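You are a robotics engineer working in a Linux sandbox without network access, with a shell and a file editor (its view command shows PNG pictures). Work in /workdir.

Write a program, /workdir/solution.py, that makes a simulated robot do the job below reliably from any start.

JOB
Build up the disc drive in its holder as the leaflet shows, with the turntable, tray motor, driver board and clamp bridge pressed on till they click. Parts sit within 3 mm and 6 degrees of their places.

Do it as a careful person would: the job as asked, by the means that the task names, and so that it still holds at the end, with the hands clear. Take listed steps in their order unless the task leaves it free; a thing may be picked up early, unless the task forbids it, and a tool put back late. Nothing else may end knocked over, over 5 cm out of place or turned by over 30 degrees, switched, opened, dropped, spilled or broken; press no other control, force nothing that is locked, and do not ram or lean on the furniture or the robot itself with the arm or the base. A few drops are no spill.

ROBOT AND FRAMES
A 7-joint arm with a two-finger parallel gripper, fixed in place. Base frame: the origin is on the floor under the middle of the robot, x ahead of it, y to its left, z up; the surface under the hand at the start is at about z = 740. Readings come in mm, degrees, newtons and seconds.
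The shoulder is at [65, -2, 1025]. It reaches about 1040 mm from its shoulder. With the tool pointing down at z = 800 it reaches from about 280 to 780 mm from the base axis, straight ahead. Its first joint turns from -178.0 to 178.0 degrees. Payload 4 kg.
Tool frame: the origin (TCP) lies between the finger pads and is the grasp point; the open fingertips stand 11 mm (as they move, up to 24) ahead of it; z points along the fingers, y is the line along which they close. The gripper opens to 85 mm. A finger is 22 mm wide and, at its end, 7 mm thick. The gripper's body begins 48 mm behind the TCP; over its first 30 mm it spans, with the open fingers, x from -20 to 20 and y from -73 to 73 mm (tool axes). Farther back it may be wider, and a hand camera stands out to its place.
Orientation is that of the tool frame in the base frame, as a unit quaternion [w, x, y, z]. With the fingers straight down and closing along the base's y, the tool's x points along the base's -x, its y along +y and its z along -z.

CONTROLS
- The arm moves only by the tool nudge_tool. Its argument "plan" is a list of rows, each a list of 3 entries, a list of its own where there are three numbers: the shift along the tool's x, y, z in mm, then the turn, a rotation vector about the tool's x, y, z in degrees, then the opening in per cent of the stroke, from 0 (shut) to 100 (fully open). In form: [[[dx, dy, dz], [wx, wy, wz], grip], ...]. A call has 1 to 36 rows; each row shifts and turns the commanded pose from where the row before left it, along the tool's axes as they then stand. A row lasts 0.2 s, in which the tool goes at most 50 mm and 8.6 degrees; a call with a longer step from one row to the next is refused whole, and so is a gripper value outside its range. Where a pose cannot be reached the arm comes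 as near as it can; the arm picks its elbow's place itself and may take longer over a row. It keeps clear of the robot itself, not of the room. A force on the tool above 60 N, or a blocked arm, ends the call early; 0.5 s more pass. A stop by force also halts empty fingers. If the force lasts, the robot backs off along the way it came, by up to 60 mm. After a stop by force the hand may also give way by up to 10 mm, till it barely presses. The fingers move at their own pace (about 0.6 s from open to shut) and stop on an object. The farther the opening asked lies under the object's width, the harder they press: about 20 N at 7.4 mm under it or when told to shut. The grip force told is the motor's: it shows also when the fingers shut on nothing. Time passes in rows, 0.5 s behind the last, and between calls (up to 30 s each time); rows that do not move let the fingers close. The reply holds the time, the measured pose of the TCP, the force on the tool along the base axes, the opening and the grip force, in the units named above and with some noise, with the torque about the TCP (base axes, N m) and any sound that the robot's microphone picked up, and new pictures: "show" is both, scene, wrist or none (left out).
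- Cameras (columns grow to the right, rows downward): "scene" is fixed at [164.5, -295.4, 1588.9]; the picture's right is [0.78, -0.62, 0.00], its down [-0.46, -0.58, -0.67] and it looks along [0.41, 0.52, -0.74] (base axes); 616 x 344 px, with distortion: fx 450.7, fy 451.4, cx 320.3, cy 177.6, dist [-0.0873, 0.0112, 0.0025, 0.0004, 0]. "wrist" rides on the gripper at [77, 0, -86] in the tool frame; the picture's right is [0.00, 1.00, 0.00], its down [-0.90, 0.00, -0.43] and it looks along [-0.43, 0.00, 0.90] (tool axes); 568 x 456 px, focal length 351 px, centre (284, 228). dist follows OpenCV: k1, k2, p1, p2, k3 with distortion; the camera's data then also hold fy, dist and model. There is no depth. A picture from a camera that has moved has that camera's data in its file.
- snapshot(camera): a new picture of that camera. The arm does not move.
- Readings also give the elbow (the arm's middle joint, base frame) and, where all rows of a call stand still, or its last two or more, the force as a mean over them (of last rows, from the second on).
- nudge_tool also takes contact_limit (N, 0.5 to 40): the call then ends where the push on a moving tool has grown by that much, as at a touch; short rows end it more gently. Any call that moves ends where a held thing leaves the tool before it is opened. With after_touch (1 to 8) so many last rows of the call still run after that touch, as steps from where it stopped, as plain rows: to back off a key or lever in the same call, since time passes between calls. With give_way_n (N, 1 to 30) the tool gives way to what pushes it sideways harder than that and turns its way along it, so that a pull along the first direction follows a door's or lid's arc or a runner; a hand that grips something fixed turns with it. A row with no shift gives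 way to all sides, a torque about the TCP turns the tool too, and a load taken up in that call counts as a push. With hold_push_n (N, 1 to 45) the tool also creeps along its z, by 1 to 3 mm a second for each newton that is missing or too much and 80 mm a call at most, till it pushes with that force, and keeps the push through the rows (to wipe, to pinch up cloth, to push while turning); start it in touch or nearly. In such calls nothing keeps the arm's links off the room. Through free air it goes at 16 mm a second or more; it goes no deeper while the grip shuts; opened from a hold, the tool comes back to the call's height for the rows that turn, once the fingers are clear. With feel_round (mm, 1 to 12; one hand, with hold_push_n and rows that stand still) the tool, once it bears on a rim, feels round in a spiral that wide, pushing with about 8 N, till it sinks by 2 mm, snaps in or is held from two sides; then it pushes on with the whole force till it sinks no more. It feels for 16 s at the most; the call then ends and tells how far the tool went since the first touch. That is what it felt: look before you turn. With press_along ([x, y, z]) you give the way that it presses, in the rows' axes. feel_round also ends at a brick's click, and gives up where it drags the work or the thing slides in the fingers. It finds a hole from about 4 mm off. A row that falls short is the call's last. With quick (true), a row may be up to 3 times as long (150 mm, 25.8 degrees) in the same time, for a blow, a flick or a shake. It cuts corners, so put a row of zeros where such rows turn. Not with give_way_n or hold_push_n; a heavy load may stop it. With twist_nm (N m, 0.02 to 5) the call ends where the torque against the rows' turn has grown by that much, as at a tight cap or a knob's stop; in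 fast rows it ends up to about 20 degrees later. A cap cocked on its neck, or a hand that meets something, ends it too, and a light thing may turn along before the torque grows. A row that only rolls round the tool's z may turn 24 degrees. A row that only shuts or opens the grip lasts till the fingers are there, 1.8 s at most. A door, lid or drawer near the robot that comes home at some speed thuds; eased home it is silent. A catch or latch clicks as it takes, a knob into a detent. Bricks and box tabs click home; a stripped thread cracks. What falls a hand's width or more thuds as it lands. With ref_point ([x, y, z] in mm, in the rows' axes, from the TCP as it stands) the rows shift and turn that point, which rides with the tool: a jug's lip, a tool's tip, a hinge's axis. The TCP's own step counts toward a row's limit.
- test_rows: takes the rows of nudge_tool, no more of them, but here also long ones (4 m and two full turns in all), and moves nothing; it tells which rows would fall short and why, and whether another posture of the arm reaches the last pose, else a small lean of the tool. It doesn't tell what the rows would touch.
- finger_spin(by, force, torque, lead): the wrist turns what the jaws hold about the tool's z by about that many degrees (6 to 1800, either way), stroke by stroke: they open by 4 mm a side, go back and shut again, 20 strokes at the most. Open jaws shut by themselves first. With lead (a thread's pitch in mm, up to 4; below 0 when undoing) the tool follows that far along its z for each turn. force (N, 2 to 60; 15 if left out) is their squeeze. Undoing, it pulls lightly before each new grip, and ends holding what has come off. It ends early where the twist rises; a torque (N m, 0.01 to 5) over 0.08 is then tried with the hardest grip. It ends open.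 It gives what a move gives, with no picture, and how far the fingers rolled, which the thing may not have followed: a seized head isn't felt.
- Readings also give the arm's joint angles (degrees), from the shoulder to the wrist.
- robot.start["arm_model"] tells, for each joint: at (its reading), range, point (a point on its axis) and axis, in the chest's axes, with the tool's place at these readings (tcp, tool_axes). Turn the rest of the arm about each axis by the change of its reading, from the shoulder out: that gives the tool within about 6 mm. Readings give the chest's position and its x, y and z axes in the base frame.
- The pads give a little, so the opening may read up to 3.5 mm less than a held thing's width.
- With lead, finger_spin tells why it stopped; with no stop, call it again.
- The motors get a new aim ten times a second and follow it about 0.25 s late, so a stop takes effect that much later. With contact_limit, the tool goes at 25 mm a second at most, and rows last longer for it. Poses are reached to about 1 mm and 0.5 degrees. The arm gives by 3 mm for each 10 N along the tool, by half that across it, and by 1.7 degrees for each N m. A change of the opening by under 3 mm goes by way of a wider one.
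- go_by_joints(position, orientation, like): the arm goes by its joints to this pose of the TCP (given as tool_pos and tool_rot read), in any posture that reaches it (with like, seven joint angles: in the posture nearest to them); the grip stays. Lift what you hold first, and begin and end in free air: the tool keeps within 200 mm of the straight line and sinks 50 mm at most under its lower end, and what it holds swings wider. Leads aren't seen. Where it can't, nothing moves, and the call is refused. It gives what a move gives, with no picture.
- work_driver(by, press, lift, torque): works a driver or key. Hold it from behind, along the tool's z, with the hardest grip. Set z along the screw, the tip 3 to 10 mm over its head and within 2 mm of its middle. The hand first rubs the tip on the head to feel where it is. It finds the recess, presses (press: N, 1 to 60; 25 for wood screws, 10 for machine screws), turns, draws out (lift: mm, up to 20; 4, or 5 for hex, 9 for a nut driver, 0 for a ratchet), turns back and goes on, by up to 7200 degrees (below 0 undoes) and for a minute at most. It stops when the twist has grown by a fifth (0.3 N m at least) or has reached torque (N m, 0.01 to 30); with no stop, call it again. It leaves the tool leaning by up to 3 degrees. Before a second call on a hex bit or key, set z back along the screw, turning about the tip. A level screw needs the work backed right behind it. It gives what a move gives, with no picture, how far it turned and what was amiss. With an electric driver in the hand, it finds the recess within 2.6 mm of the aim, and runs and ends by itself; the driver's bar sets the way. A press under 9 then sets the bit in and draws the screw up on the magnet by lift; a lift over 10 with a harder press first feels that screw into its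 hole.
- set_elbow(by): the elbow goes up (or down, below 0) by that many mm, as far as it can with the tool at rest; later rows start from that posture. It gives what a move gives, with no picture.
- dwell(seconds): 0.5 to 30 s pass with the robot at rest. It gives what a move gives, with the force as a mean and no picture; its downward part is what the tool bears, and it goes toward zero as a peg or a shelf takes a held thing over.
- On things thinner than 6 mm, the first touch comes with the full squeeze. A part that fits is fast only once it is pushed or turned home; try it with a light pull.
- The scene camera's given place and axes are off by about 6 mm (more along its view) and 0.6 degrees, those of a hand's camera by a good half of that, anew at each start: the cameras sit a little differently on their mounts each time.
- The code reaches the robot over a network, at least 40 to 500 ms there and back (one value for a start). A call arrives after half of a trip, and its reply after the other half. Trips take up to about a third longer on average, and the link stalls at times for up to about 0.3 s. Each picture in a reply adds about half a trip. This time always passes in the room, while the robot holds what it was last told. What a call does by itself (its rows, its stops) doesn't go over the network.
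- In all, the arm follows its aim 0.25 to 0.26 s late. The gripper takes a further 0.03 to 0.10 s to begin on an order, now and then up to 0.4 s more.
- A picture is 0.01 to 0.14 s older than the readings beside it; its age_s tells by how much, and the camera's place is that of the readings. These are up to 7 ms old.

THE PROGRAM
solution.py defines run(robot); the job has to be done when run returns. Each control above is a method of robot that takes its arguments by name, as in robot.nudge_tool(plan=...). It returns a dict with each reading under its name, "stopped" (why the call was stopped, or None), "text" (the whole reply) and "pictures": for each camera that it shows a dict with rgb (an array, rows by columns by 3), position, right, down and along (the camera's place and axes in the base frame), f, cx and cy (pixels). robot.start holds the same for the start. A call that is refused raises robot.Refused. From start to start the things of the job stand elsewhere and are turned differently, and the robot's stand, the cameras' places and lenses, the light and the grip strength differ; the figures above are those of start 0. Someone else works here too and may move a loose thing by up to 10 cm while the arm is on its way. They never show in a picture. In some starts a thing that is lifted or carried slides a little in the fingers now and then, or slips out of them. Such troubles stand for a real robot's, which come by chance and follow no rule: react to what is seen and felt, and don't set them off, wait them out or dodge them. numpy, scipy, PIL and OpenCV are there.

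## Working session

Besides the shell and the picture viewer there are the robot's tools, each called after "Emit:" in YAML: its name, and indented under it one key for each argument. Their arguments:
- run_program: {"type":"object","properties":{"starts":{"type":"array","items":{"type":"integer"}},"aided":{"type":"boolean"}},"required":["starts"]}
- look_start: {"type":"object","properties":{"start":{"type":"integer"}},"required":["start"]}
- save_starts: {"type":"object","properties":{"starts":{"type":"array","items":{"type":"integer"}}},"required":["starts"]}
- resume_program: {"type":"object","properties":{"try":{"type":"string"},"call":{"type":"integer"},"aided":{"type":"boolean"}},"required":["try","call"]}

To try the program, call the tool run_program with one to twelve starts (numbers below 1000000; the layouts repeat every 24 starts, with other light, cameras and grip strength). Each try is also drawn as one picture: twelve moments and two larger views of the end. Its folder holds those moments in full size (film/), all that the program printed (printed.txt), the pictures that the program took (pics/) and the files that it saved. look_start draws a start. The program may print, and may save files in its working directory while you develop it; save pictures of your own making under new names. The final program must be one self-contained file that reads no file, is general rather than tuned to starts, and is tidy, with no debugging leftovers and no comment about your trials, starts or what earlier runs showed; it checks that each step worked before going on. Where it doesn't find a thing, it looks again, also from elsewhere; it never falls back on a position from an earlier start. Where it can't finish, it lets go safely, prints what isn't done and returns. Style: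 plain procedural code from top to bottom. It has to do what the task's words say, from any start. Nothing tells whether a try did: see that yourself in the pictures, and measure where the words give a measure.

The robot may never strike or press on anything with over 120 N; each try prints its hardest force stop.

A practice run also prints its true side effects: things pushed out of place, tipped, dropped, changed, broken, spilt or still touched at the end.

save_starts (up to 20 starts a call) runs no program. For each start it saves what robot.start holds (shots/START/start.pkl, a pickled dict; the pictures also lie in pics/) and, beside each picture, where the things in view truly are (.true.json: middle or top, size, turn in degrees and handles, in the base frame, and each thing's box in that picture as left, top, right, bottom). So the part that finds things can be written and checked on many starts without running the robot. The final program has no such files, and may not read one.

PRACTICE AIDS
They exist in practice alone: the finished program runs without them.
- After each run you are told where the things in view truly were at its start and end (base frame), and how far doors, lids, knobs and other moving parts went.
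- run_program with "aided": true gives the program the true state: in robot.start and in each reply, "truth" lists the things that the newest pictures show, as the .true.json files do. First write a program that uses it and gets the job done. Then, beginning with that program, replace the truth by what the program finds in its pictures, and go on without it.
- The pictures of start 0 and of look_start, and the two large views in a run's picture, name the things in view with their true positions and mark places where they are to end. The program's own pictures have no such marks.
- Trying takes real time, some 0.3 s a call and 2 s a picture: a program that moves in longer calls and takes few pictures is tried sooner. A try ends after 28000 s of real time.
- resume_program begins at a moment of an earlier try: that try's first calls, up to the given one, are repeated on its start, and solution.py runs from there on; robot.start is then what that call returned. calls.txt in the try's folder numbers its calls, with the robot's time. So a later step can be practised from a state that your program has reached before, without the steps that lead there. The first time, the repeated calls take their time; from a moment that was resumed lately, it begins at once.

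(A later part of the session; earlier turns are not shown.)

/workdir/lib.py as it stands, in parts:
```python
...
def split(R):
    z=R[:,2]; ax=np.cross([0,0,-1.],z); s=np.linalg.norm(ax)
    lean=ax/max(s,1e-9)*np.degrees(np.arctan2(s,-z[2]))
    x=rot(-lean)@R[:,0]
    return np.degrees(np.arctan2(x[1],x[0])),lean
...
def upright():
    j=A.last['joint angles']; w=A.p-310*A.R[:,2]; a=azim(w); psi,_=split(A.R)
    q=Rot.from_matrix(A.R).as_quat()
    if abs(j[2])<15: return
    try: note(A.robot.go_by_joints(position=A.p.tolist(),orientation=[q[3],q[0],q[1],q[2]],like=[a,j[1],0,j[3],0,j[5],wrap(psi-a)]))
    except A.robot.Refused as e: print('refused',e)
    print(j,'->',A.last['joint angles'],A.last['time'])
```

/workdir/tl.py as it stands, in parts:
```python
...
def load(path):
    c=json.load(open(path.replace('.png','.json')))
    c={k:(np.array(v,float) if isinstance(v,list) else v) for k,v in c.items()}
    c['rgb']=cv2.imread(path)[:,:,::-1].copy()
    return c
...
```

```bash
cd /workdir && cat src/4_find*
```

```text
# ---------------------------------------------------------------- finding things

# Ranges of warmth, greenness and lightness: logarithms, measured against the table's colour.
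COLOURS = {'table': ((-0.07, 0.08), (-0.03, 0.03), (-0.9, 0.35)),
           'black': ((0.24, 0.40), (-0.08, -0.01), (-4.0, -0.25)),
           'grey': ((0.31, 0.35), (-0.04, -0.01), (-0.3, 0.45)),
           'metal': ((0.24, 0.33), (-0.07, -0.035), (-0.2, 1.2)),
           'white': ((0.38, 0.44), (-0.06, -0.01), (0.1, 1.2)),
           'olive': ((0.46, 0.58), (-0.02, 0.05), (-0.8, 1.2)),
           'orange': ((1.0, 1.3), (-0.2, 0.08), (-1.5, 0.7)),
           'yellow': ((0.8, 1.3), (0.1, 0.35), (-1.2, 0.8)),
           'green': ((0.2, 0.5), (0.15, 1.2), (-1.9, 0.2)),
           'blue': ((-0.9, -0.3), (-0.12, 0.1), (-1.6, 0.6)),
           'glint': ((0.08, 0.38), (-0.07, 0.0), (-0.8, 1.2))}
COLOUR_SLACK = (0.03, 0.02, 0.15)
TABLE_LOW, TABLE_HIGH = np.array([270.0, -360.0]), np.array([980.0, 660.0])
CONVINCING = 0.65
TILT_RINGS = ((0, 1), (25, 6), (50, 8), (90, 12), (135, 8), (180, 1))


def shades(rgb):
    red, green, blue = np.moveaxis(np.log(rgb + 2), -1, 0)
    return np.stack([red - blue, green - (red + blue) / 2, (red + green + blue) / 3], -1)


def toned_down(values):
    """Shades with very strong warm or cool colours brought back to a common strength."""
    excess = values[..., :1] - np.clip(values[..., :1], -0.9, 1.3)
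    return values - excess * np.float32([1, 0, 0]) - abs(excess) * np.float32([0, 0.37, -0.33])


def table_shade(views):
    """The table's colour: the commonest one among the cooler half of all pixels."""
    values = np.vstack([shades(image_of(view)[view.clear > 0][::20]) for view in views])
    values = values[values[:, 0] < np.median(values[:, 0])]
    counts, bounds = np.histogram(values[:, 0], np.arange(-1, 1, 0.02))
    return np.median(values[abs(values[:, 0] - bounds[counts.argmax()] - 0.01) < 0.04], 0)


def colour_likeness(image, colour):
    """How well each pixel has this colour, from 0 to 1.

    A glint must also stand out from what is round it; glare may hide any of the light colours.
    """
    values = toned_down(shades(image) - state.table_shade)
    table = (abs(values[..., 0]) < 0.06) & (values[..., 2] > -0.8)
    if table.mean() > 0.03:
        values[..., 2] -= np.median(values[table, 2])
    excess = (values - np.clip(values, *np.float32(COLOURS[colour]).T)) / np.float32(COLOUR_SLACK)
    match = np.exp(-np.square(excess).sum(2))
    if colour == 'glint':
        round_about = shades(np.float32(cv2.medianBlur(np.uint8(image), 19)))
        warmer, _, lighter = np.moveaxis(shades(image) - round_about, -1, 0)
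        grain = cv2.GaussianBlur(abs(lighter - cv2.GaussianBlur(lighter, (0, 0), 1.5)), (0, 0), 1.2)
        match *= np.clip(4 * abs(warmer) + 4 * np.maximum(lighter, 0) + 12 * grain - 0.2, 0, 1)
    elif colour in ('metal', 'olive', 'white'):
        match[image.max(2) > 243] = 0.6
    return match


@lru_cache(16)
def colour_map(view, colour):
    """The likeness to a colour where the view is clear. It is kept with the view, in a byte for each pixel."""
    if colour not in view.maps:
        view.maps[colour] = np.uint8(255.9 * colour_likeness(image_of(view), colour))
    return view.maps[colour] * view.clear / np.float32(255)


def change_map(view, before, size):
    """How much each pixel differs from an earlier view from nearly the same place, from 0 to 255.

    What is much wider than `size` pixels is taken for a shadow.
    """
    uv = np.stack(np.meshgrid(*map(np.arange, view.clear.shape[::-1])), -1)
    uv = project(before, on_level(view, uv, state.table_z + 20))
    new, old = (shades(cv2.GaussianBlur(image, (0, 0), 0.8) + 8)
                for image in (image_of(view), sample(image_of(before), uv)))
    new -= cv2.medianBlur(np.uint8(np.clip(128 + 200 * (new - old), 0, 255)), 2 * size + 1) / 200 - 0.64
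    excess = (new - np.clip(new, cv2.erode(old, None), cv2.dilate(old, None))) / (0.06, 0.04, 0.08)
    return np.uint8(255.9 * (1 - np.exp(-np.square(excess).sum(2))) * is_clear(before, uv))


def make_grid(low, high, cell):
    xy = np.stack(np.meshgrid(*(np.float32(np.arange(low[k], high[k], cell)) for k in (0, 1))), -1)
    return Record(low=np.float64(xy[0, 0]), cell=cell, xy=xy)


def onto_grid(view, image, grid, z):
    """What a picture shows on a level grid at height z."""
    M = inv(camera_pose(view))[:3] @ [[grid.cell, 0, grid.low[0]], [0, grid.cell, grid.low[1]], [0, 0, z], [0, 0, 1]]
    K = np.array([[view.focal, 0, view.centre[0]], [0, view.focal, view.centre[1]], [0, 0, 1]])
    return cv2.warpPerspective(image, K @ M, grid.xy.shape[1::-1], flags=cv2.INTER_LINEAR | cv2.WARP_INVERSE_MAP)


def colour_on_grid(views, colour, grid, z):
    """The mean of the views' colour maps on a level grid."""
    seen = sum(onto_grid(view, np.float32(view.clear), grid, z) for view in views)
    return sum(onto_grid(view, colour_map(view, colour), grid, z) for view in views) / (seen + 0.2)


def from_above(model, T, grid):
    """The height of a model over each cell of a grid (-inf where it is not), and the shape on top there."""
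    heights, shapes = np.full(grid.xy.shape[:2], -np.inf, np.float32), np.full(grid.xy.shape[:2], -1, np.int8)
    corners = apply(T, model.corners)[:, :2]
    near = ((grid.xy >= corners.min(0)) & (grid.xy <= corners.max(0))).all(2)
    depth = cast(model, apply(inv(T), np.c_[grid.xy[near], np.full(near.sum(), 2000)]), -T[2, :3])
    heights[near], shapes[near] = 2000 - depth.min(1), depth.argmin(1)
    return heights, np.where(heights > -np.inf, shapes, -1)


def on_grid(grid, values, points):
    """The values of the cells under points."""
    i, j = (((points[..., k] - grid.low[k]) / grid.cell + 0.5).astype(int) for k in (0, 1))
    return values.reshape(-1, *values.shape[2:]).take(j * values.shape[1] + i, 0, mode='clip')


def bare_ground():
    """A height map of the empty table. `tall` is to hold what the travelling hand must keep away from."""
    ground = make_grid(TABLE_LOW - 100, TABLE_HIGH + 150, 1.0)
    ground.heights = ground.least = ground.tall = np.full(ground.xy.shape[:2], state.table_z, np.float32)
    return ground


def add_to_ground(thing):
    """Enters a thing that stays where it is into the height map."""
    ground = state.ground
    ground.heights = np.maximum(ground.heights, from_above(thing.kind.model, thing.T, ground)[0])
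    ground.least, ground.most = cv2.erode(ground.heights, np.ones((4, 4))), cv2.dilate(ground.heights, np.ones((4, 4)))


def resting(thing, T, shifts=np.zeros((1, 3))):
    """How plausible it is, from 0 to 1, that a loose thing lies so: not in the ground, nor far over it."""
    model = thing.model
    points = apply(T, np.vstack([model.points[::1 + len(model.points) // 60], model.flanks[::3, :3]]))
    points[len(points) - len(model.flanks[::3]):, 2] -= model.flanks[::3, 3] * np.hypot(*T[:2, 2])
    points = points + shifts[:, None]
    sunk = (on_grid(state.ground, state.ground.least, points) - points[..., 2]).max(1)
    afloat = (points[..., 2] - on_grid(state.ground, state.ground.most, points)).min(1)
    sunk, afloat = np.maximum([sunk, afloat], 1) - 1
    return np.exp(-(sunk / 2.5) ** 2) * (0.6 + 0.4 * np.exp(-(afloat / 2) ** 2))


def templates(thing, cell):
    """Weights for the colours of a resting thing seen from above; and the heights of its mark and its middle."""
    model = thing.model
    T = pose(-thing.lying @ model.middle, thing.lying)
    corners = apply(T, model.corners)
    border = int(np.ceil(max(4, corners[:, :2].min() / -12) / cell))
    half = cell * (np.ceil(norm(corners[:, :2], axis=1).max() / cell) + border + 7 * (thing is ROD))
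    grid = make_grid((-half, -half), (half + cell / 2,) * 2, cell)
    heights, shapes = from_above(model, T, grid)
    colours = np.array(model.colours + [None])[shapes]
    weights = {c: (colours == c) / np.sqrt((colours == c).sum()) for c in set(colours.flat) - {None}}
    weights[thing.colour] *= 2
    total = sum(w.sum() for w in weights.values())
    ring = (cv2.dilate(np.uint8(shapes >= 0), np.ones((2 * border + 1,) * 2)) > 0) & (shapes < 0)
    ring = ring / ring.sum()
    if thing is ROD:
        past_ends = (abs(grid.xy[..., 0]) < 2) & (abs(grid.xy[..., 1]) > 33)
        ring += 0.7 * past_ends / past_ends.sum()
    weights[thing.colour] -= weights[thing.colour].sum() * ring
    mark = np.median(heights[colours == thing.colour])
    return {c: np.float32(w / total) for c, w in weights.items()}, mark - corners[:, 2].min(), -corners[:, 2].min()


def in_frame(xy):
    """Which points of the table lie within the drive frame."""
    return (abs((xy - state.frame.T[:2, 3]) @ state.frame.T[:2, :2]) < (64, 86)).all(-1)


def candidates(thing, views, low, high, levels, count):
    """The likeliest places of a thing by its colours, as poses of its middle.

    The deck's edges look much like rods, so in the frame only a change can show one.
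    """
    grid = make_grid(low, high, 1.4 if thing is ROD else max(thing.step, 2.0))
    weights, mark, middle = templates(thing, grid.cell)
    size = len(weights[thing.colour])
    turn = 360 if len(thing.turns) == 1 else 180 if len(thing.turns) == 2 or thing is ROD else 1
    best, where = np.zeros(grid.xy.shape[:2], np.float32), np.zeros(grid.xy.shape[:2] + (2,))
    floor = on_grid(state.ground, state.ground.least, grid.xy)
    for level in levels:
        maps = {c: colour_on_grid(views, c, grid, state.table_z + level + mark) for c in weights}
        for yaw in np.arange(0, turn, 6 if thing is ROD else 10):
            M = cv2.getRotationMatrix2D((size // 2, size // 2), -yaw, 1)
            score = sum(cv2.filter2D(maps[c], -1, cv2.warpAffine(w, M, (size, size)), borderType=cv2.BORDER_CONSTANT)
                        for c, w in weights.items())
            score *= floor < state.table_z + level + 4
            where[score > best] = level, yaw
            best = np.maximum(best, score)
    best[on_grid(state.ground, state.ground.tall, grid.xy) > state.table_z + 25] = 0
    if thing is ROD and not views[0].shows_change:
        best[in_frame(grid.xy)] = 0
    found = []
    while len(found) < count and best.max() > 0.04:
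        at = np.unravel_index(best.argmax(), best.shape)
        found.append(pose((*grid.xy[at], state.table_z + where[at][0] + middle), rot(z=where[at][1])))
        best[norm(grid.xy - grid.xy[at], axis=2) < np.clip(0.3 * size * grid.cell, 12, 20 if thing.holds else 60)] = 0
    return found


def attitudes(thing, T):
    """Ways a part may lie, as turns (base axes) from the level pose T."""
    if thing is ROD:
        return [rot(z=yaw) @ rot(*tilt * np.cross(UP, T[:3, 2])) for yaw in (-3, 0, 3) for tilt in (0, -11, 11)]
    rings = TILT_RINGS[:4] if thing.reversible else TILT_RINGS if thing.turns is ROUND else ((0, 1), (13, 6))
    tilts = [rot(*rot(z=360 * k / n) @ [tilt, 0, 0]) for tilt, n in rings for k in range(n)]
    return [R @ rot(z=yaw) for R in tilts for yaw in ((0, 180) if len(thing.turns) == 1 else (0,))]


def showing(views, point, count=4):
    """The nearest views that show a point."""
    views = [view for view in views if is_clear(view, project(view, point))]
    return sorted(views, key=lambda view: norm(view.given[:3, 3] - point))[:count]


def colour_samples(thing, T, view, covers=()):
    """Pixels by the colour that they should have; under None, those round the thing."""
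    corners = project(view, apply(T, thing.model.corners))
    middle, size, turn = cv2.minAreaRect(np.float32(np.clip(corners, -200, 800)))
    spread = np.mgrid[-0.5:0.5:26j, -0.5:0.5:26j].reshape(2, -1).T * np.add(size, 8)
    uv, shapes = shapes_at(thing.model, T, view, middle + spread @ rot(z=turn)[:2, :2].T, covers)
    colours = np.array([c or 'any' for c in thing.model.colours] + [None])[shapes]
    return {c: uv[colours == c] for c in set(colours) - {'any'}}


def rod_likeness(T, view):
    """How much a view shows a thin, sparkling bar here that stands out from both its sides and has free ends."""
    middle = apply(T, ROD.model.middle)
    side = unit(np.cross(T[:3, 2], camera_pose(view)[:3, 3] - middle))
    along, across = np.meshgrid(np.arange(-40, 41.0), np.arange(-5.25, 5.3, 0.75))
    uv = project(view, middle + along[..., None] * T[:3, 2] + across[..., None] * side)
    strip = shades(sample(image_of(view), uv)) * [10, 10, 5]
    clear = is_clear(view, uv).all(0)
    on_rod = clear & (abs(along[0]) < 28)
    if on_rod.sum() < 20:
        return 0.0
    bar, (low, high) = strip[5:10, on_rod], np.sort(strip[[2, -3]][:, on_rod], 0)
    ridge = np.minimum(norm(bar - np.clip(bar, low, high), axis=2).max(0), 0.85)
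    ridge /= 1 + np.square((high - low) / 3).sum(1)
    apart = np.minimum(norm(strip - strip[0], axis=2), norm(strip - strip[-1], axis=2))
    goes_on = np.clip(apart[2:-2].max(0) - 0.3, 0, 1) * clear
    ends = sorted(np.median(goes_on[sign * along[0] > 32]) for sign in SIDES)
    sparkle = np.median(abs(np.diff(bar[..., 2], 2)).max(0))
    darker = np.median(low[:, 2] - bar[..., 2].min(0))
    return (ridge.mean() * (1 - 0.8 * ends[0]) * (1 - 0.4 * ends[1])
            * np.clip(sparkle / 0.25, 0.3, 1) * np.clip(2.5 - darker, 0, 1))


def gleam(T, views):
    """How much more it glints on a rod in this pose than beside it and past its ends."""
    total = 0.0
    for view in views:
        side = unit(np.cross(T[:3, 2], camera_pose(view)[:3, 3] - T[:3, 3]))
        along, across = np.meshgrid(np.arange(-7.5, 68), [-4, -3, -1.2, 0, 1.2, 3, 4])
        uv = project(view, T[:3, 3] + along[..., None] * T[:3, 2] + across[..., None] * side)
        glint = sample(colour_map(view, 'glint'), uv)
        ridge = (glint[2:5].mean(0) - glint[[0, 1, 5, 6]].mean(0)) * is_clear(view, uv[3])
        total += ridge[8:-8].sum() - ridge[:8].sum() - ridge[-8:].sum()
    return total / 60 / max(len(views), 1)


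def fit_rod(T, views, freedom):
    """Moves a rod to where it gleams most; freedom: rows of a shift and a turn (base axes) that it may make."""
    best = gleam(T, views)
    for size in (4, 2, 2, 1, 1, 0.5, 0.5, 0.25):
        for change in size * np.vstack([freedom, np.negative(freedom)]):
            other = shifted(turned(ROD, T, rot(*change[3:])), change[:3])
            if gleam(other, views) > best:
                T, best = other, gleam(other, views)
    return T


def colour_match(thing, T, view, covers):
    """How well the pixels on a thing have its colours, and those round it have not."""
    match = {c: sample(colour_map(view, c or thing.colour), uv[None]).mean()
             for c, uv in colour_samples(thing, T, view, covers).items()}
    spill = match.pop(None, 0)
    return np.sqrt(match[thing.colour] * np.mean(list(match.values()))) * (1 - spill) if thing.colour in match else 0.0


def agreement(thing, T, views, covers=()):
    """How well a thing in this pose explains the views' edges and colours, from 0 to 1."""
    scores, counts = [0], [10]
    for view in views:
        support, count = edge_support(thing.model, T, view, covers)
        if count and thing is ROD:
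            shine = max(gleam(T, [view]), 0)
            scores.append(shine if view.shows_change else rod_likeness(T, view) * np.sqrt(shine))
        elif count:
            scores.append(support * colour_match(thing, T, view, covers))
        counts += [count] * bool(count)
    return float(np.average(scores, weights=counts))


def best_shift(thing, T, views, radius, covers=(), loose=False):
    """Shifts a pose by up to `radius` (along x, y, z) to where edges and colours agree most; gives score and pose."""
    shifts = np.mgrid[-1:1:15j, -1:1:15j, -1:1:9j].reshape(3, -1).T * radius
    middle = apply(T, thing.model.middle)
    total = 0.1 - 1e-4 * np.square(shifts).sum(1)
    for view in views:
        offsets = np.round(project(view, middle + shifts) - project(view, middle)).astype(int)
        reach = min(abs(offsets).max(), 40)
        scores = shift_scores(view, *visible_edges(thing.model, T, view, covers)[1:], reach)
        groups = [(c or thing.colour, uv[::1 + len(uv) // 120], 0.4 if c == thing.colour else 0.15 if c else -0.4)
                  for c, uv in colour_samples(thing, T, view, covers).items()]
        if thing is ROD:
            past_ends = np.outer(np.r_[-14:-3, 64:75], UP)
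            groups.append(('glint', project(view, apply(T, past_ends)), -0.3))
        for colour, uv, weight in groups:
            scores += shifted_sums(colour_map(view, colour), uv, np.full(len(uv), weight / len(uv)), reach)
        total += scores[tuple(np.clip(offsets, -reach, reach).T[::-1] + reach)]
    if loose:
        total *= resting(thing, T, shifts)
    return total.max(), shifted(T, shifts[total.argmax()])


def middle_of(part):
    return apply(part.T, part.kind.model.middle)


def turned(thing, T, R):
    """A pose turned by R (base axes) about the thing's middle."""
    middle = apply(T, thing.model.middle)
    return pose(middle, R) @ shifted(T, -middle)


def levelled(thing, T):
    """The pose without tilt, on the ground that lies under the thing's middle."""
    axis = T[:3, 2] if thing is ROD else T[:3, :3] @ thing.lying[2]
    T = turned(thing, T, rot(*turn_onto(axis, axis * [1, 1, 0] if thing is ROD else UP)))
    floor = on_grid(state.ground, state.ground.least, apply(T, thing.model.middle))
    return shifted(T, UP * (floor - apply(T, thing.model.points)[:, 2].min()))


def not_sunk(thing, T):
    """The pose raised as far as the thing would reach into the ground."""
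    points = apply(T, thing.model.points)
    return shifted(T, UP * np.clip((on_grid(state.ground, state.ground.least, points) - points[:, 2]).max(), 0, 1.5))


def fit_loose(thing, T, views, level=False):
    """A loose part fitted to the edges, free to tilt or kept level."""
    if thing is ROD:
        along, side = T[:3, 2], unit(np.cross(UP, T[:3, 2]))
        freedom = [(*side, 0, 0, 0), (0, 0, 0, 0, 0, 2), (*along, 0, 0, 0), (0, 0, 1, 0, 0, 0), (0, 0, 0, *2 * side)]
        T = fit_rod(T, views, freedom[:3] if level else freedom)
    else:
        slack = (3, 3, 0.01, 0.01, 0.01, 15) if level else (3, 3, 3, 15, 15, 15)
        reaches = (8, 6, 4, 3, 2, 2, 1.5) if thing.step >= 2 else (4, 3, 2, 2, 1.5)
        T = fit(thing.model, T, views, reaches, slack, covers=state.covers)
    score = agreement(thing, T, views, state.covers) * resting(thing, T)[0]
    return Record(kind=thing, T=T, score=score * (1.2 if level else 1))


def best_of(thing, guesses, views, radius, count):
    """Fits the most promising guesses at a loose part, and the best one once more as lying level."""
    ranked = [best_shift(thing, T, views, (radius,) * 3, state.covers, True) for T in guesses]
    ranked.sort(key=lambda guess: -guess[0])
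    best = max((fit_loose(thing, T, views) for _, T in ranked[:count]), key=lambda part: part.score)
    T = best_shift(thing, levelled(thing, best.T), views, (4, 4, 0), state.covers)[1]
    return max(best, fit_loose(thing, T, views, level=True), key=lambda part: part.score)


def polish(part, views):
    """Tries other attitudes, and then poses round the best one, until none explains the views better."""
    thing = part.kind
    angle = 150 / norm(np.ptp(thing.model.corners, axis=0)) + 4
    level = levelled(thing, part.T)
    guesses = [turned(thing, level, R) for R in attitudes(thing, level)]
    for first in (True, False, False, False):
        other = best_of(thing, guesses, views, 7 if first else 4, 18)
        if other.score > part.score + 0.005:
            part = other
        elif not first:
            break
        guesses = [turned(thing, part.T, rot(*a * axis)) for a in (angle, -angle) for axis in np.eye(3)]
    return part


def find_parts(thing, views, low, high, levels, count, taken):
    """Possible parts of one kind within a rectangle and away from the points taken, the best first."""
    found = []
    for place in candidates(thing, views, low, high, levels, count):
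        T = place @ pose(R=thing.lying) @ pose(-thing.model.middle)
        near = showing(views, place[:3, 3])
        turns = attitudes(thing, T)
        for tried in ([R for R in turns if R[2, 2] > 0.999], turns):
            part = best_of(thing, [turned(thing, T, R) for R in tried], near, 7, 3)
            if all(norm(middle_of(part) - point) > 8 for point in taken):
                if part.score > CONVINCING:
                    return [part]
                taken = [*taken, middle_of(part)] if tried is turns else taken
                found += [part] * (tried is turns)
    return sorted(found, key=lambda part: -part.score)


def right_way_round(thing, T, views):
    """A pose or its half turn, whichever has more of its edges in the views."""
    def support(T):
        shares, counts = np.transpose([edge_support(thing.model, T, view) for view in views])
        return shares @ counts / (counts.sum() + 1)
    return max(T, T @ pose(R=rot(z=180)), key=support)


def find_fixture(thing, views, low, high, others=()):
    """The best fit of something large that stands level on the table, apart from the others."""
    found = [Record(kind=thing, T=np.eye(4), score=0.0)]
    places = candidates(thing, views, low, high, (0,), 8)
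    slack = (30, 30, 0.01, 0.001, 0.001, 10)
    for place in [T for T in places if all(norm(T[:2, 3] - other.T[:2, 3]) > 120 for other in others)][:2]:
        for turn in (0, 180):
            T = place @ pose(R=rot(z=turn)) @ pose(-thing.model.middle)
            near = sorted(views, key=lambda view: -is_clear(view, project(view, apply(T, thing.model.points))).sum())
            T = fit(thing.model, T, near[:4], (24, 14, 7, 7, 5, 4, 3), slack)
            T = fit(thing.model, right_way_round(thing, T, near[:8]), near[:4], (3, 2), slack)
            found.append(Record(kind=thing, T=T, score=agreement(thing, T, near[:4])))
    return max(found, key=lambda fixture: fixture.score)


def find_leaflet(views, low, high):
    """The leaflet leans back from its foot: the long near side of the largest white patch."""
    grid = make_grid(low, high, 2.0)
    white = np.uint8(colour_on_grid(views, 'white', grid, state.table_z) > 0.35)
    white = cv2.morphologyEx(white, cv2.MORPH_OPEN, np.ones((3, 3)))
    patches = cv2.findContours(white, cv2.RETR_EXTERNAL, cv2.CHAIN_APPROX_SIMPLE)[0]
    if not patches or cv2.contourArea(max(patches, key=cv2.contourArea)) < 1500:
        return []
    hull = cv2.convexHull(max(patches, key=cv2.contourArea))
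    corners = grid.low + grid.cell * cv2.approxPolyDP(hull, 3, True)[:, 0]
    a, b = max(zip(corners, np.roll(corners, -1, 0)), key=lambda side: side[0][1] - side[1][1])
    return [Record(kind=LEAFLET, T=pose((*(a + b) / 2, state.table_z), rot(z=heading(b - a)) @ LEAFLET.lying))]
```

```bash
cd /workdir && cat > t58.py <<'E'
# contact sheet of a final-build run's pictures: t58.py RUN from to [step]
import sys,glob,json,cv2,numpy as np
r,a,b=sys.argv[1],int(sys.argv[2]),int(sys.argv[3]); cols=int(sys.argv[4]) if len(sys.argv)>4 else 8
ims=[]
for f in sorted(glob.glob(f'runs/{r}/pics/*_wrist.png')):
    n=int(f.split('/')[-1].split('_')[0])
    if a<=n<=b:
        im=cv2.imread(f); im=(255*(im/255.)**0.7).astype(np.uint8); w=1900//cols; im=cv2.resize(im,(w,w*456//568),interpolation=cv2.INTER_AREA)
        cv2.putText(im,str(n),(2,16),0,0.6,(0,255,255),2); ims.append(im)
while len(ims)%cols: ims.append(ims[0]*0)
cv2.imwrite('v/a.png',np.vstack([np.hstack(ims[i:i+cols]) for i in range(0,len(ims),cols)]))
E
awk '$2>395 && $2<700' runs/037_start20/calls.txt | awk '{printf "%s:%s ", $1,$2}'; python t58.py 037_start20 150 245 8
```

```text
154:396.8 155:398.6 156:399.9 157:401.2 158:402.6 159:404.8 160:406.7 161:408.6 162:412.4 163:416.0 164:417.9 165:419.9 166:426.5 167:428.6 168:430.8 169:437.0 170:438.3 171:439.6 172:441.0 173:443.1 174:445.0 175:447.4 176:449.5 177:454.2 178:456.0 179:457.3 180:458.6 181:460.0 182:461.7 183:463.4 184:465.3 185:469.1 186:472.0 187:473.9 188:475.9 189:486.1 190:488.3 191:490.4 192:498.5 193:500.1 194:501.4 195:502.7 196:504.1 197:506.4 198:508.3 199:510.6 200:512.7 201:517.4 202:519.1 203:521.0 204:523.0 205:526.7 206:529.6 207:531.7 208:533.8 209:539.4 210:541.3 211:543.2 212:552.6 213:554.7 214:556.7 215:560.4 216:563.1 217:565.4 218:567.5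 219:572.7 220:574.7 221:576.6 222:585.0 223:586.5 224:587.9 225:592.0 226:594.4 227:596.7 228:598.1 229:600.3 230:601.7 231:603.8 232:605.8 233:607.7 234:609.9 235:612.0 236:614.3 237:616.5 238:618.6 239:620.7 240:622.9 241:625.0 242:627.1 243:629.3 244:631.4 245:633.5 246:635.6 247:637.8 248:652.0 249:654.1 250:656.3 251:664.4 252:666.4 253:668.3 254:672.0 255:675.0 256:677.1 257:679.2 258:685.0 259:687.1 260:689.2 261:695.6 262:697.5 263:699.4 
```

View /workdir/v/a.png

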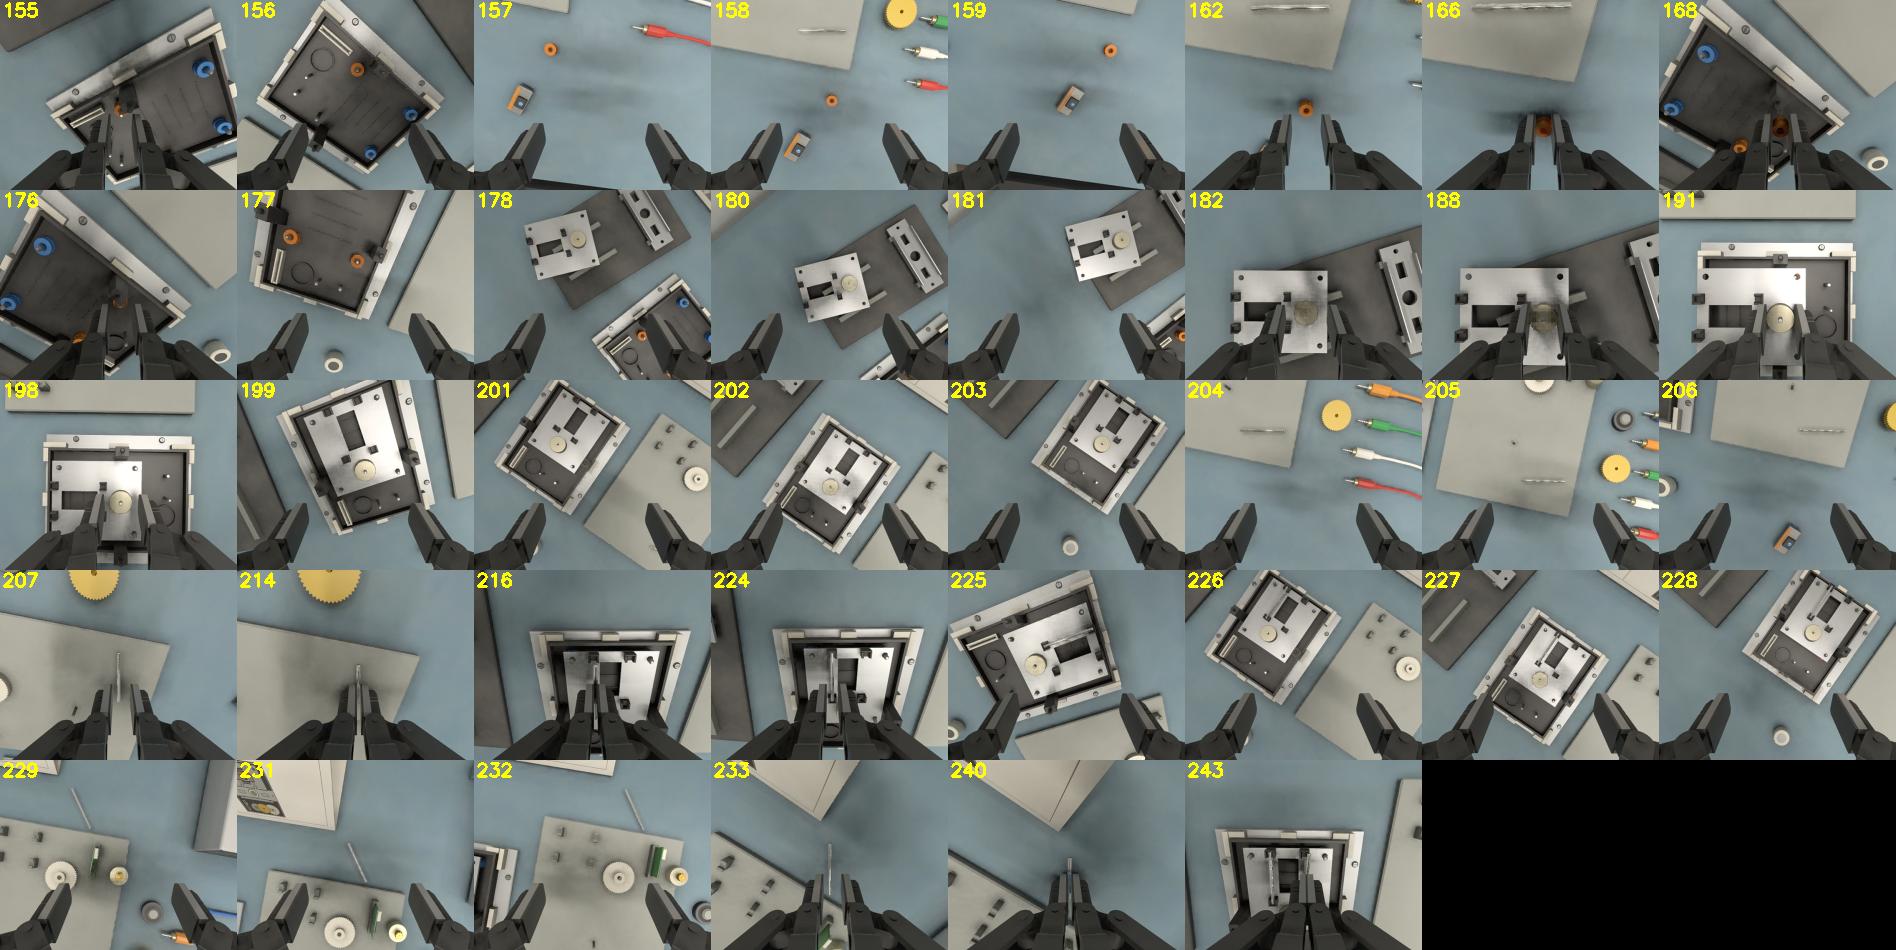

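```bash
cd /workdir && ls runs/037_start20/pics | grep png | tail -1; python t58.py 037_start20 243 345 8
```

```text
520_wrist.png
```

View /workdir/v/a.png

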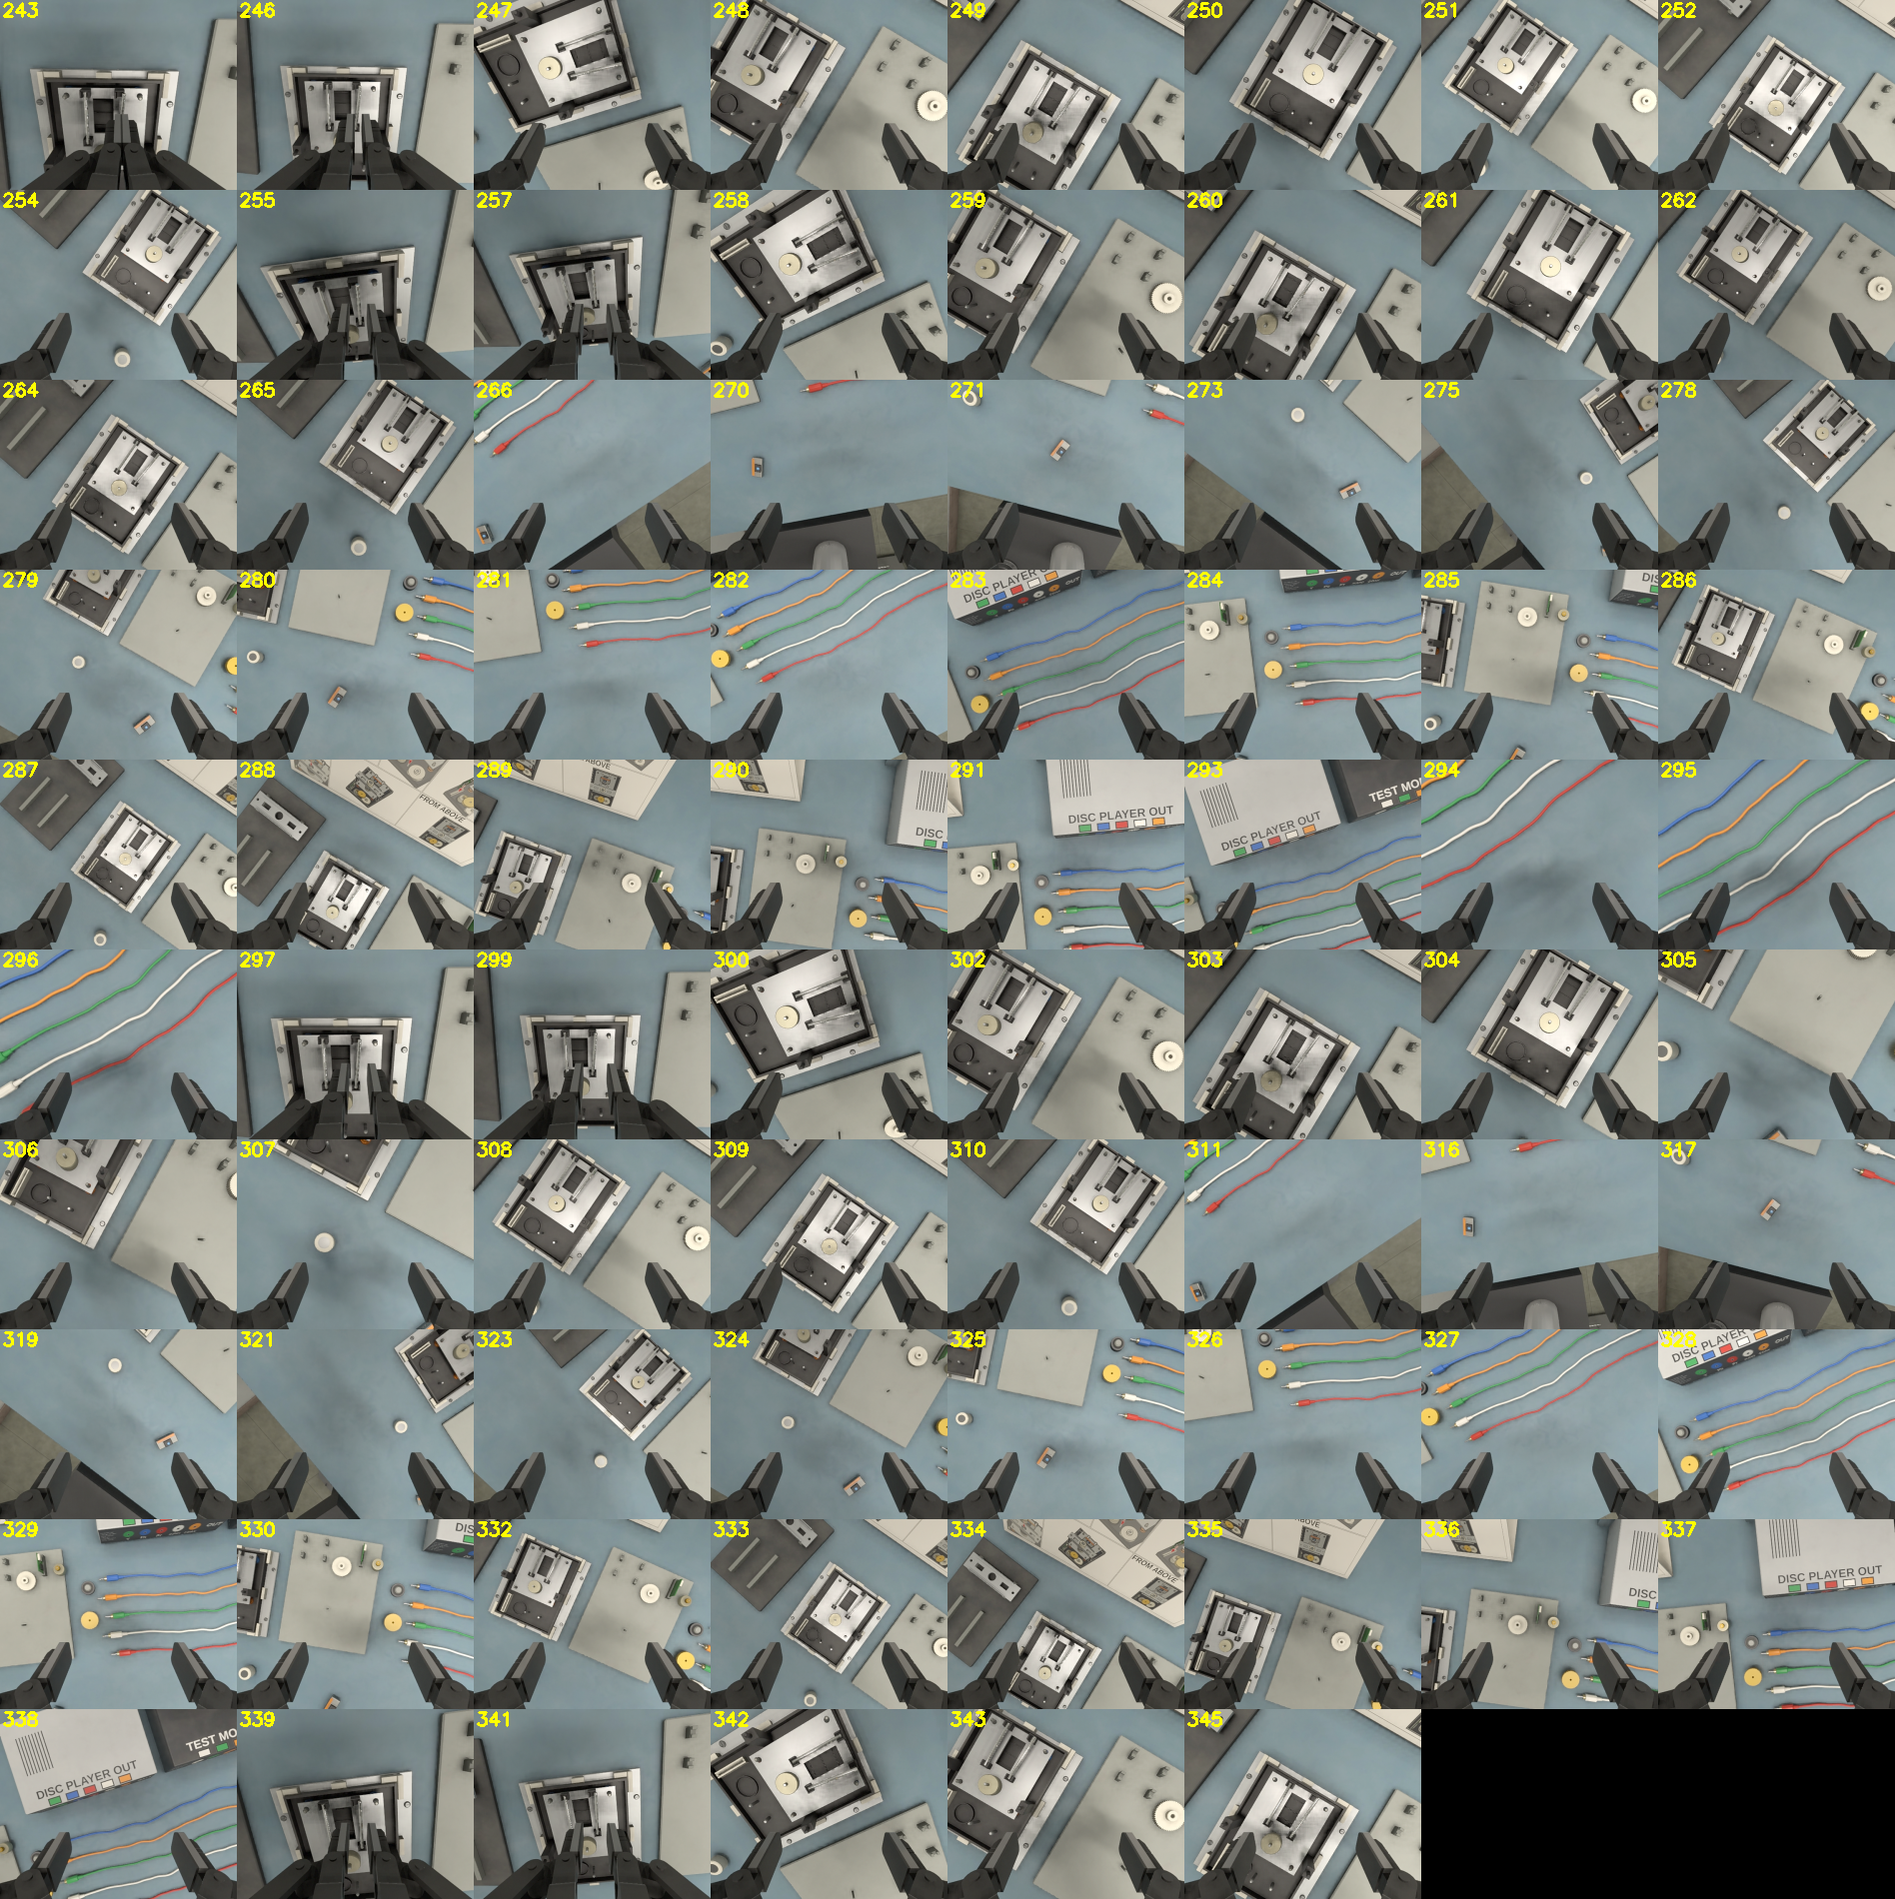

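```bash
cd /workdir && cat > t59.py <<'E'
# crops round a base-frame point: t59.py RUN x,y,z size n n n ...
import sys,glob,json,cv2,numpy as np
r=sys.argv[1]; p=np.array([float(x) for x in sys.argv[2].split(',')]); size=int(sys.argv[3]); ims=[]
for n in sys.argv[4:]:
    f=f'runs/{r}/pics/{int(n):03d}_wrist'; c=json.load(open(f+'.json')); im=cv2.imread(f+'.png'); im=(255*(im/255.)**0.7).astype(np.uint8)
    d=p-c['position']; z=d@c['along']; u=(c['cx']+c['f']*(d@c['right'])/z, c['cy']+c['f']*(d@c['down'])/z); w=int(size*c['f']/z)
    im=cv2.resize(cv2.getRectSubPix(im,(w,w),u),(470,470),interpolation=cv2.INTER_CUBIC); cv2.putText(im,n,(2,16),0,0.6,(0,255,255),2); ims.append(im)
while len(ims)%4: ims.append(ims[0]*0)
cv2.imwrite('v/a.png',np.vstack([np.hstack(ims[i:i+4]) for i in range(0,len(ims),4)]))
E
python t59.py 037_start20 610,349,765 120 228 243 246 247 248 249 250 255
```

```text
(no output)
```

View /workdir/v/a.png

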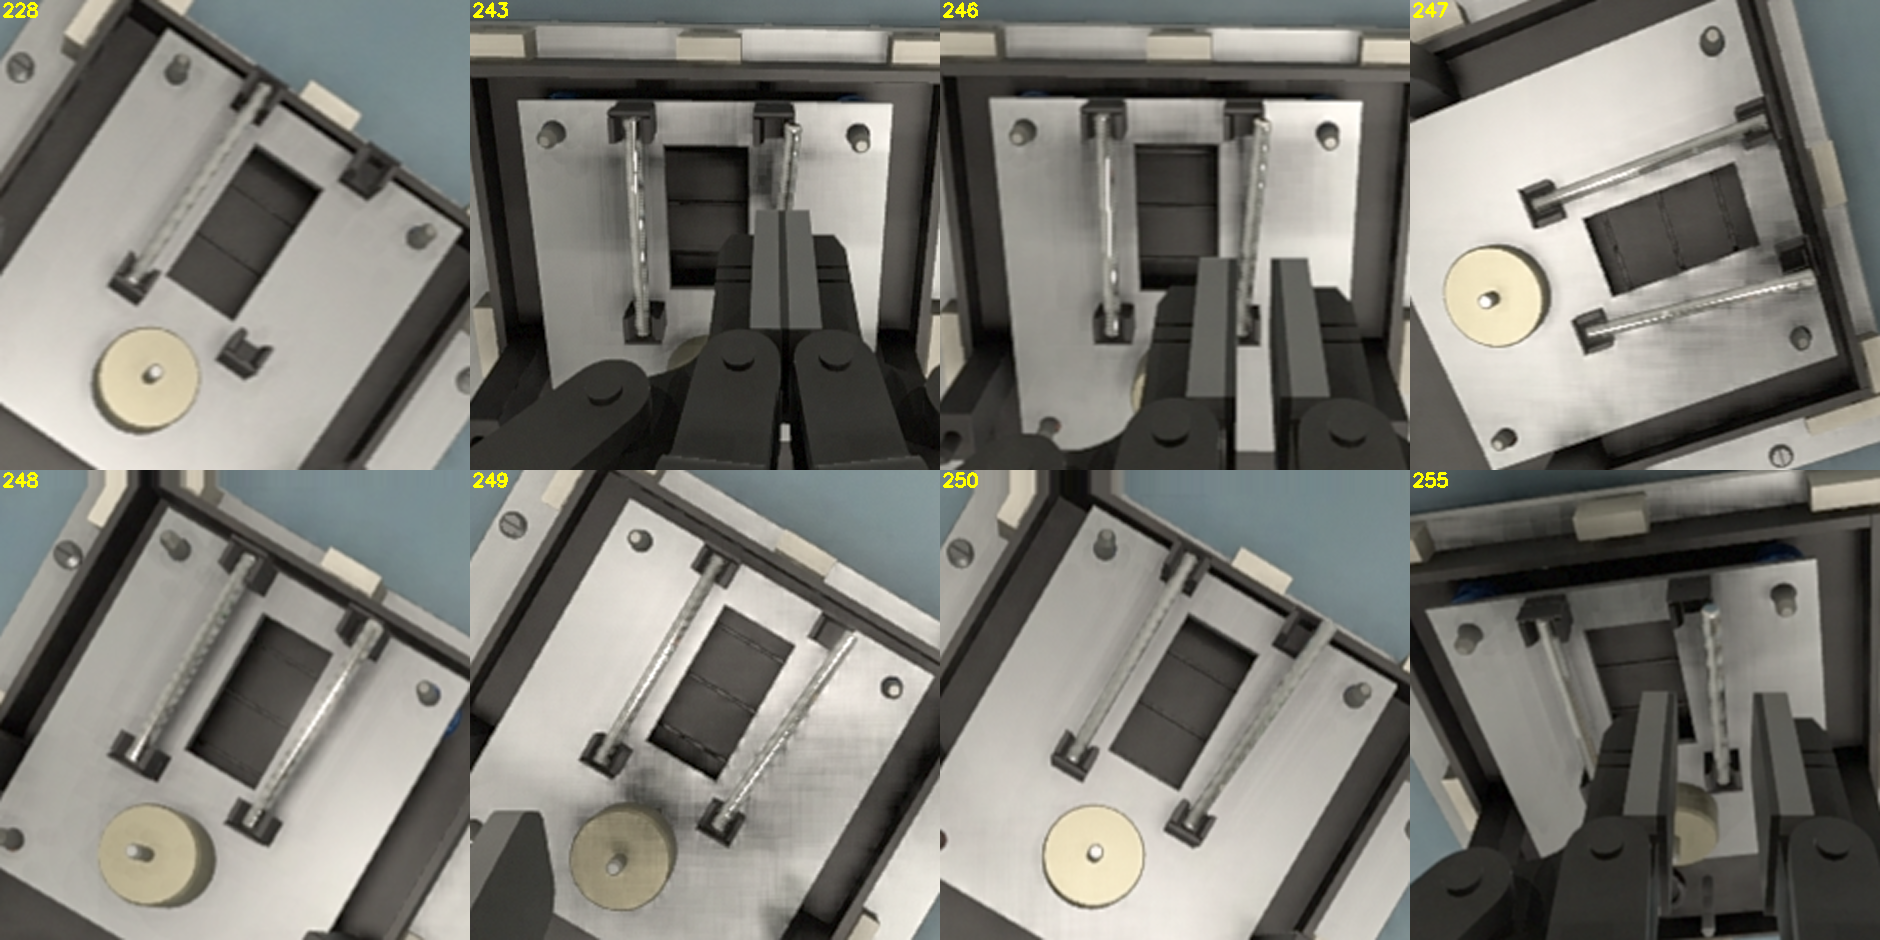

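```bash
cd /workdir && python t58.py 037_start20 345 440 8
```

```text
(no output)
```

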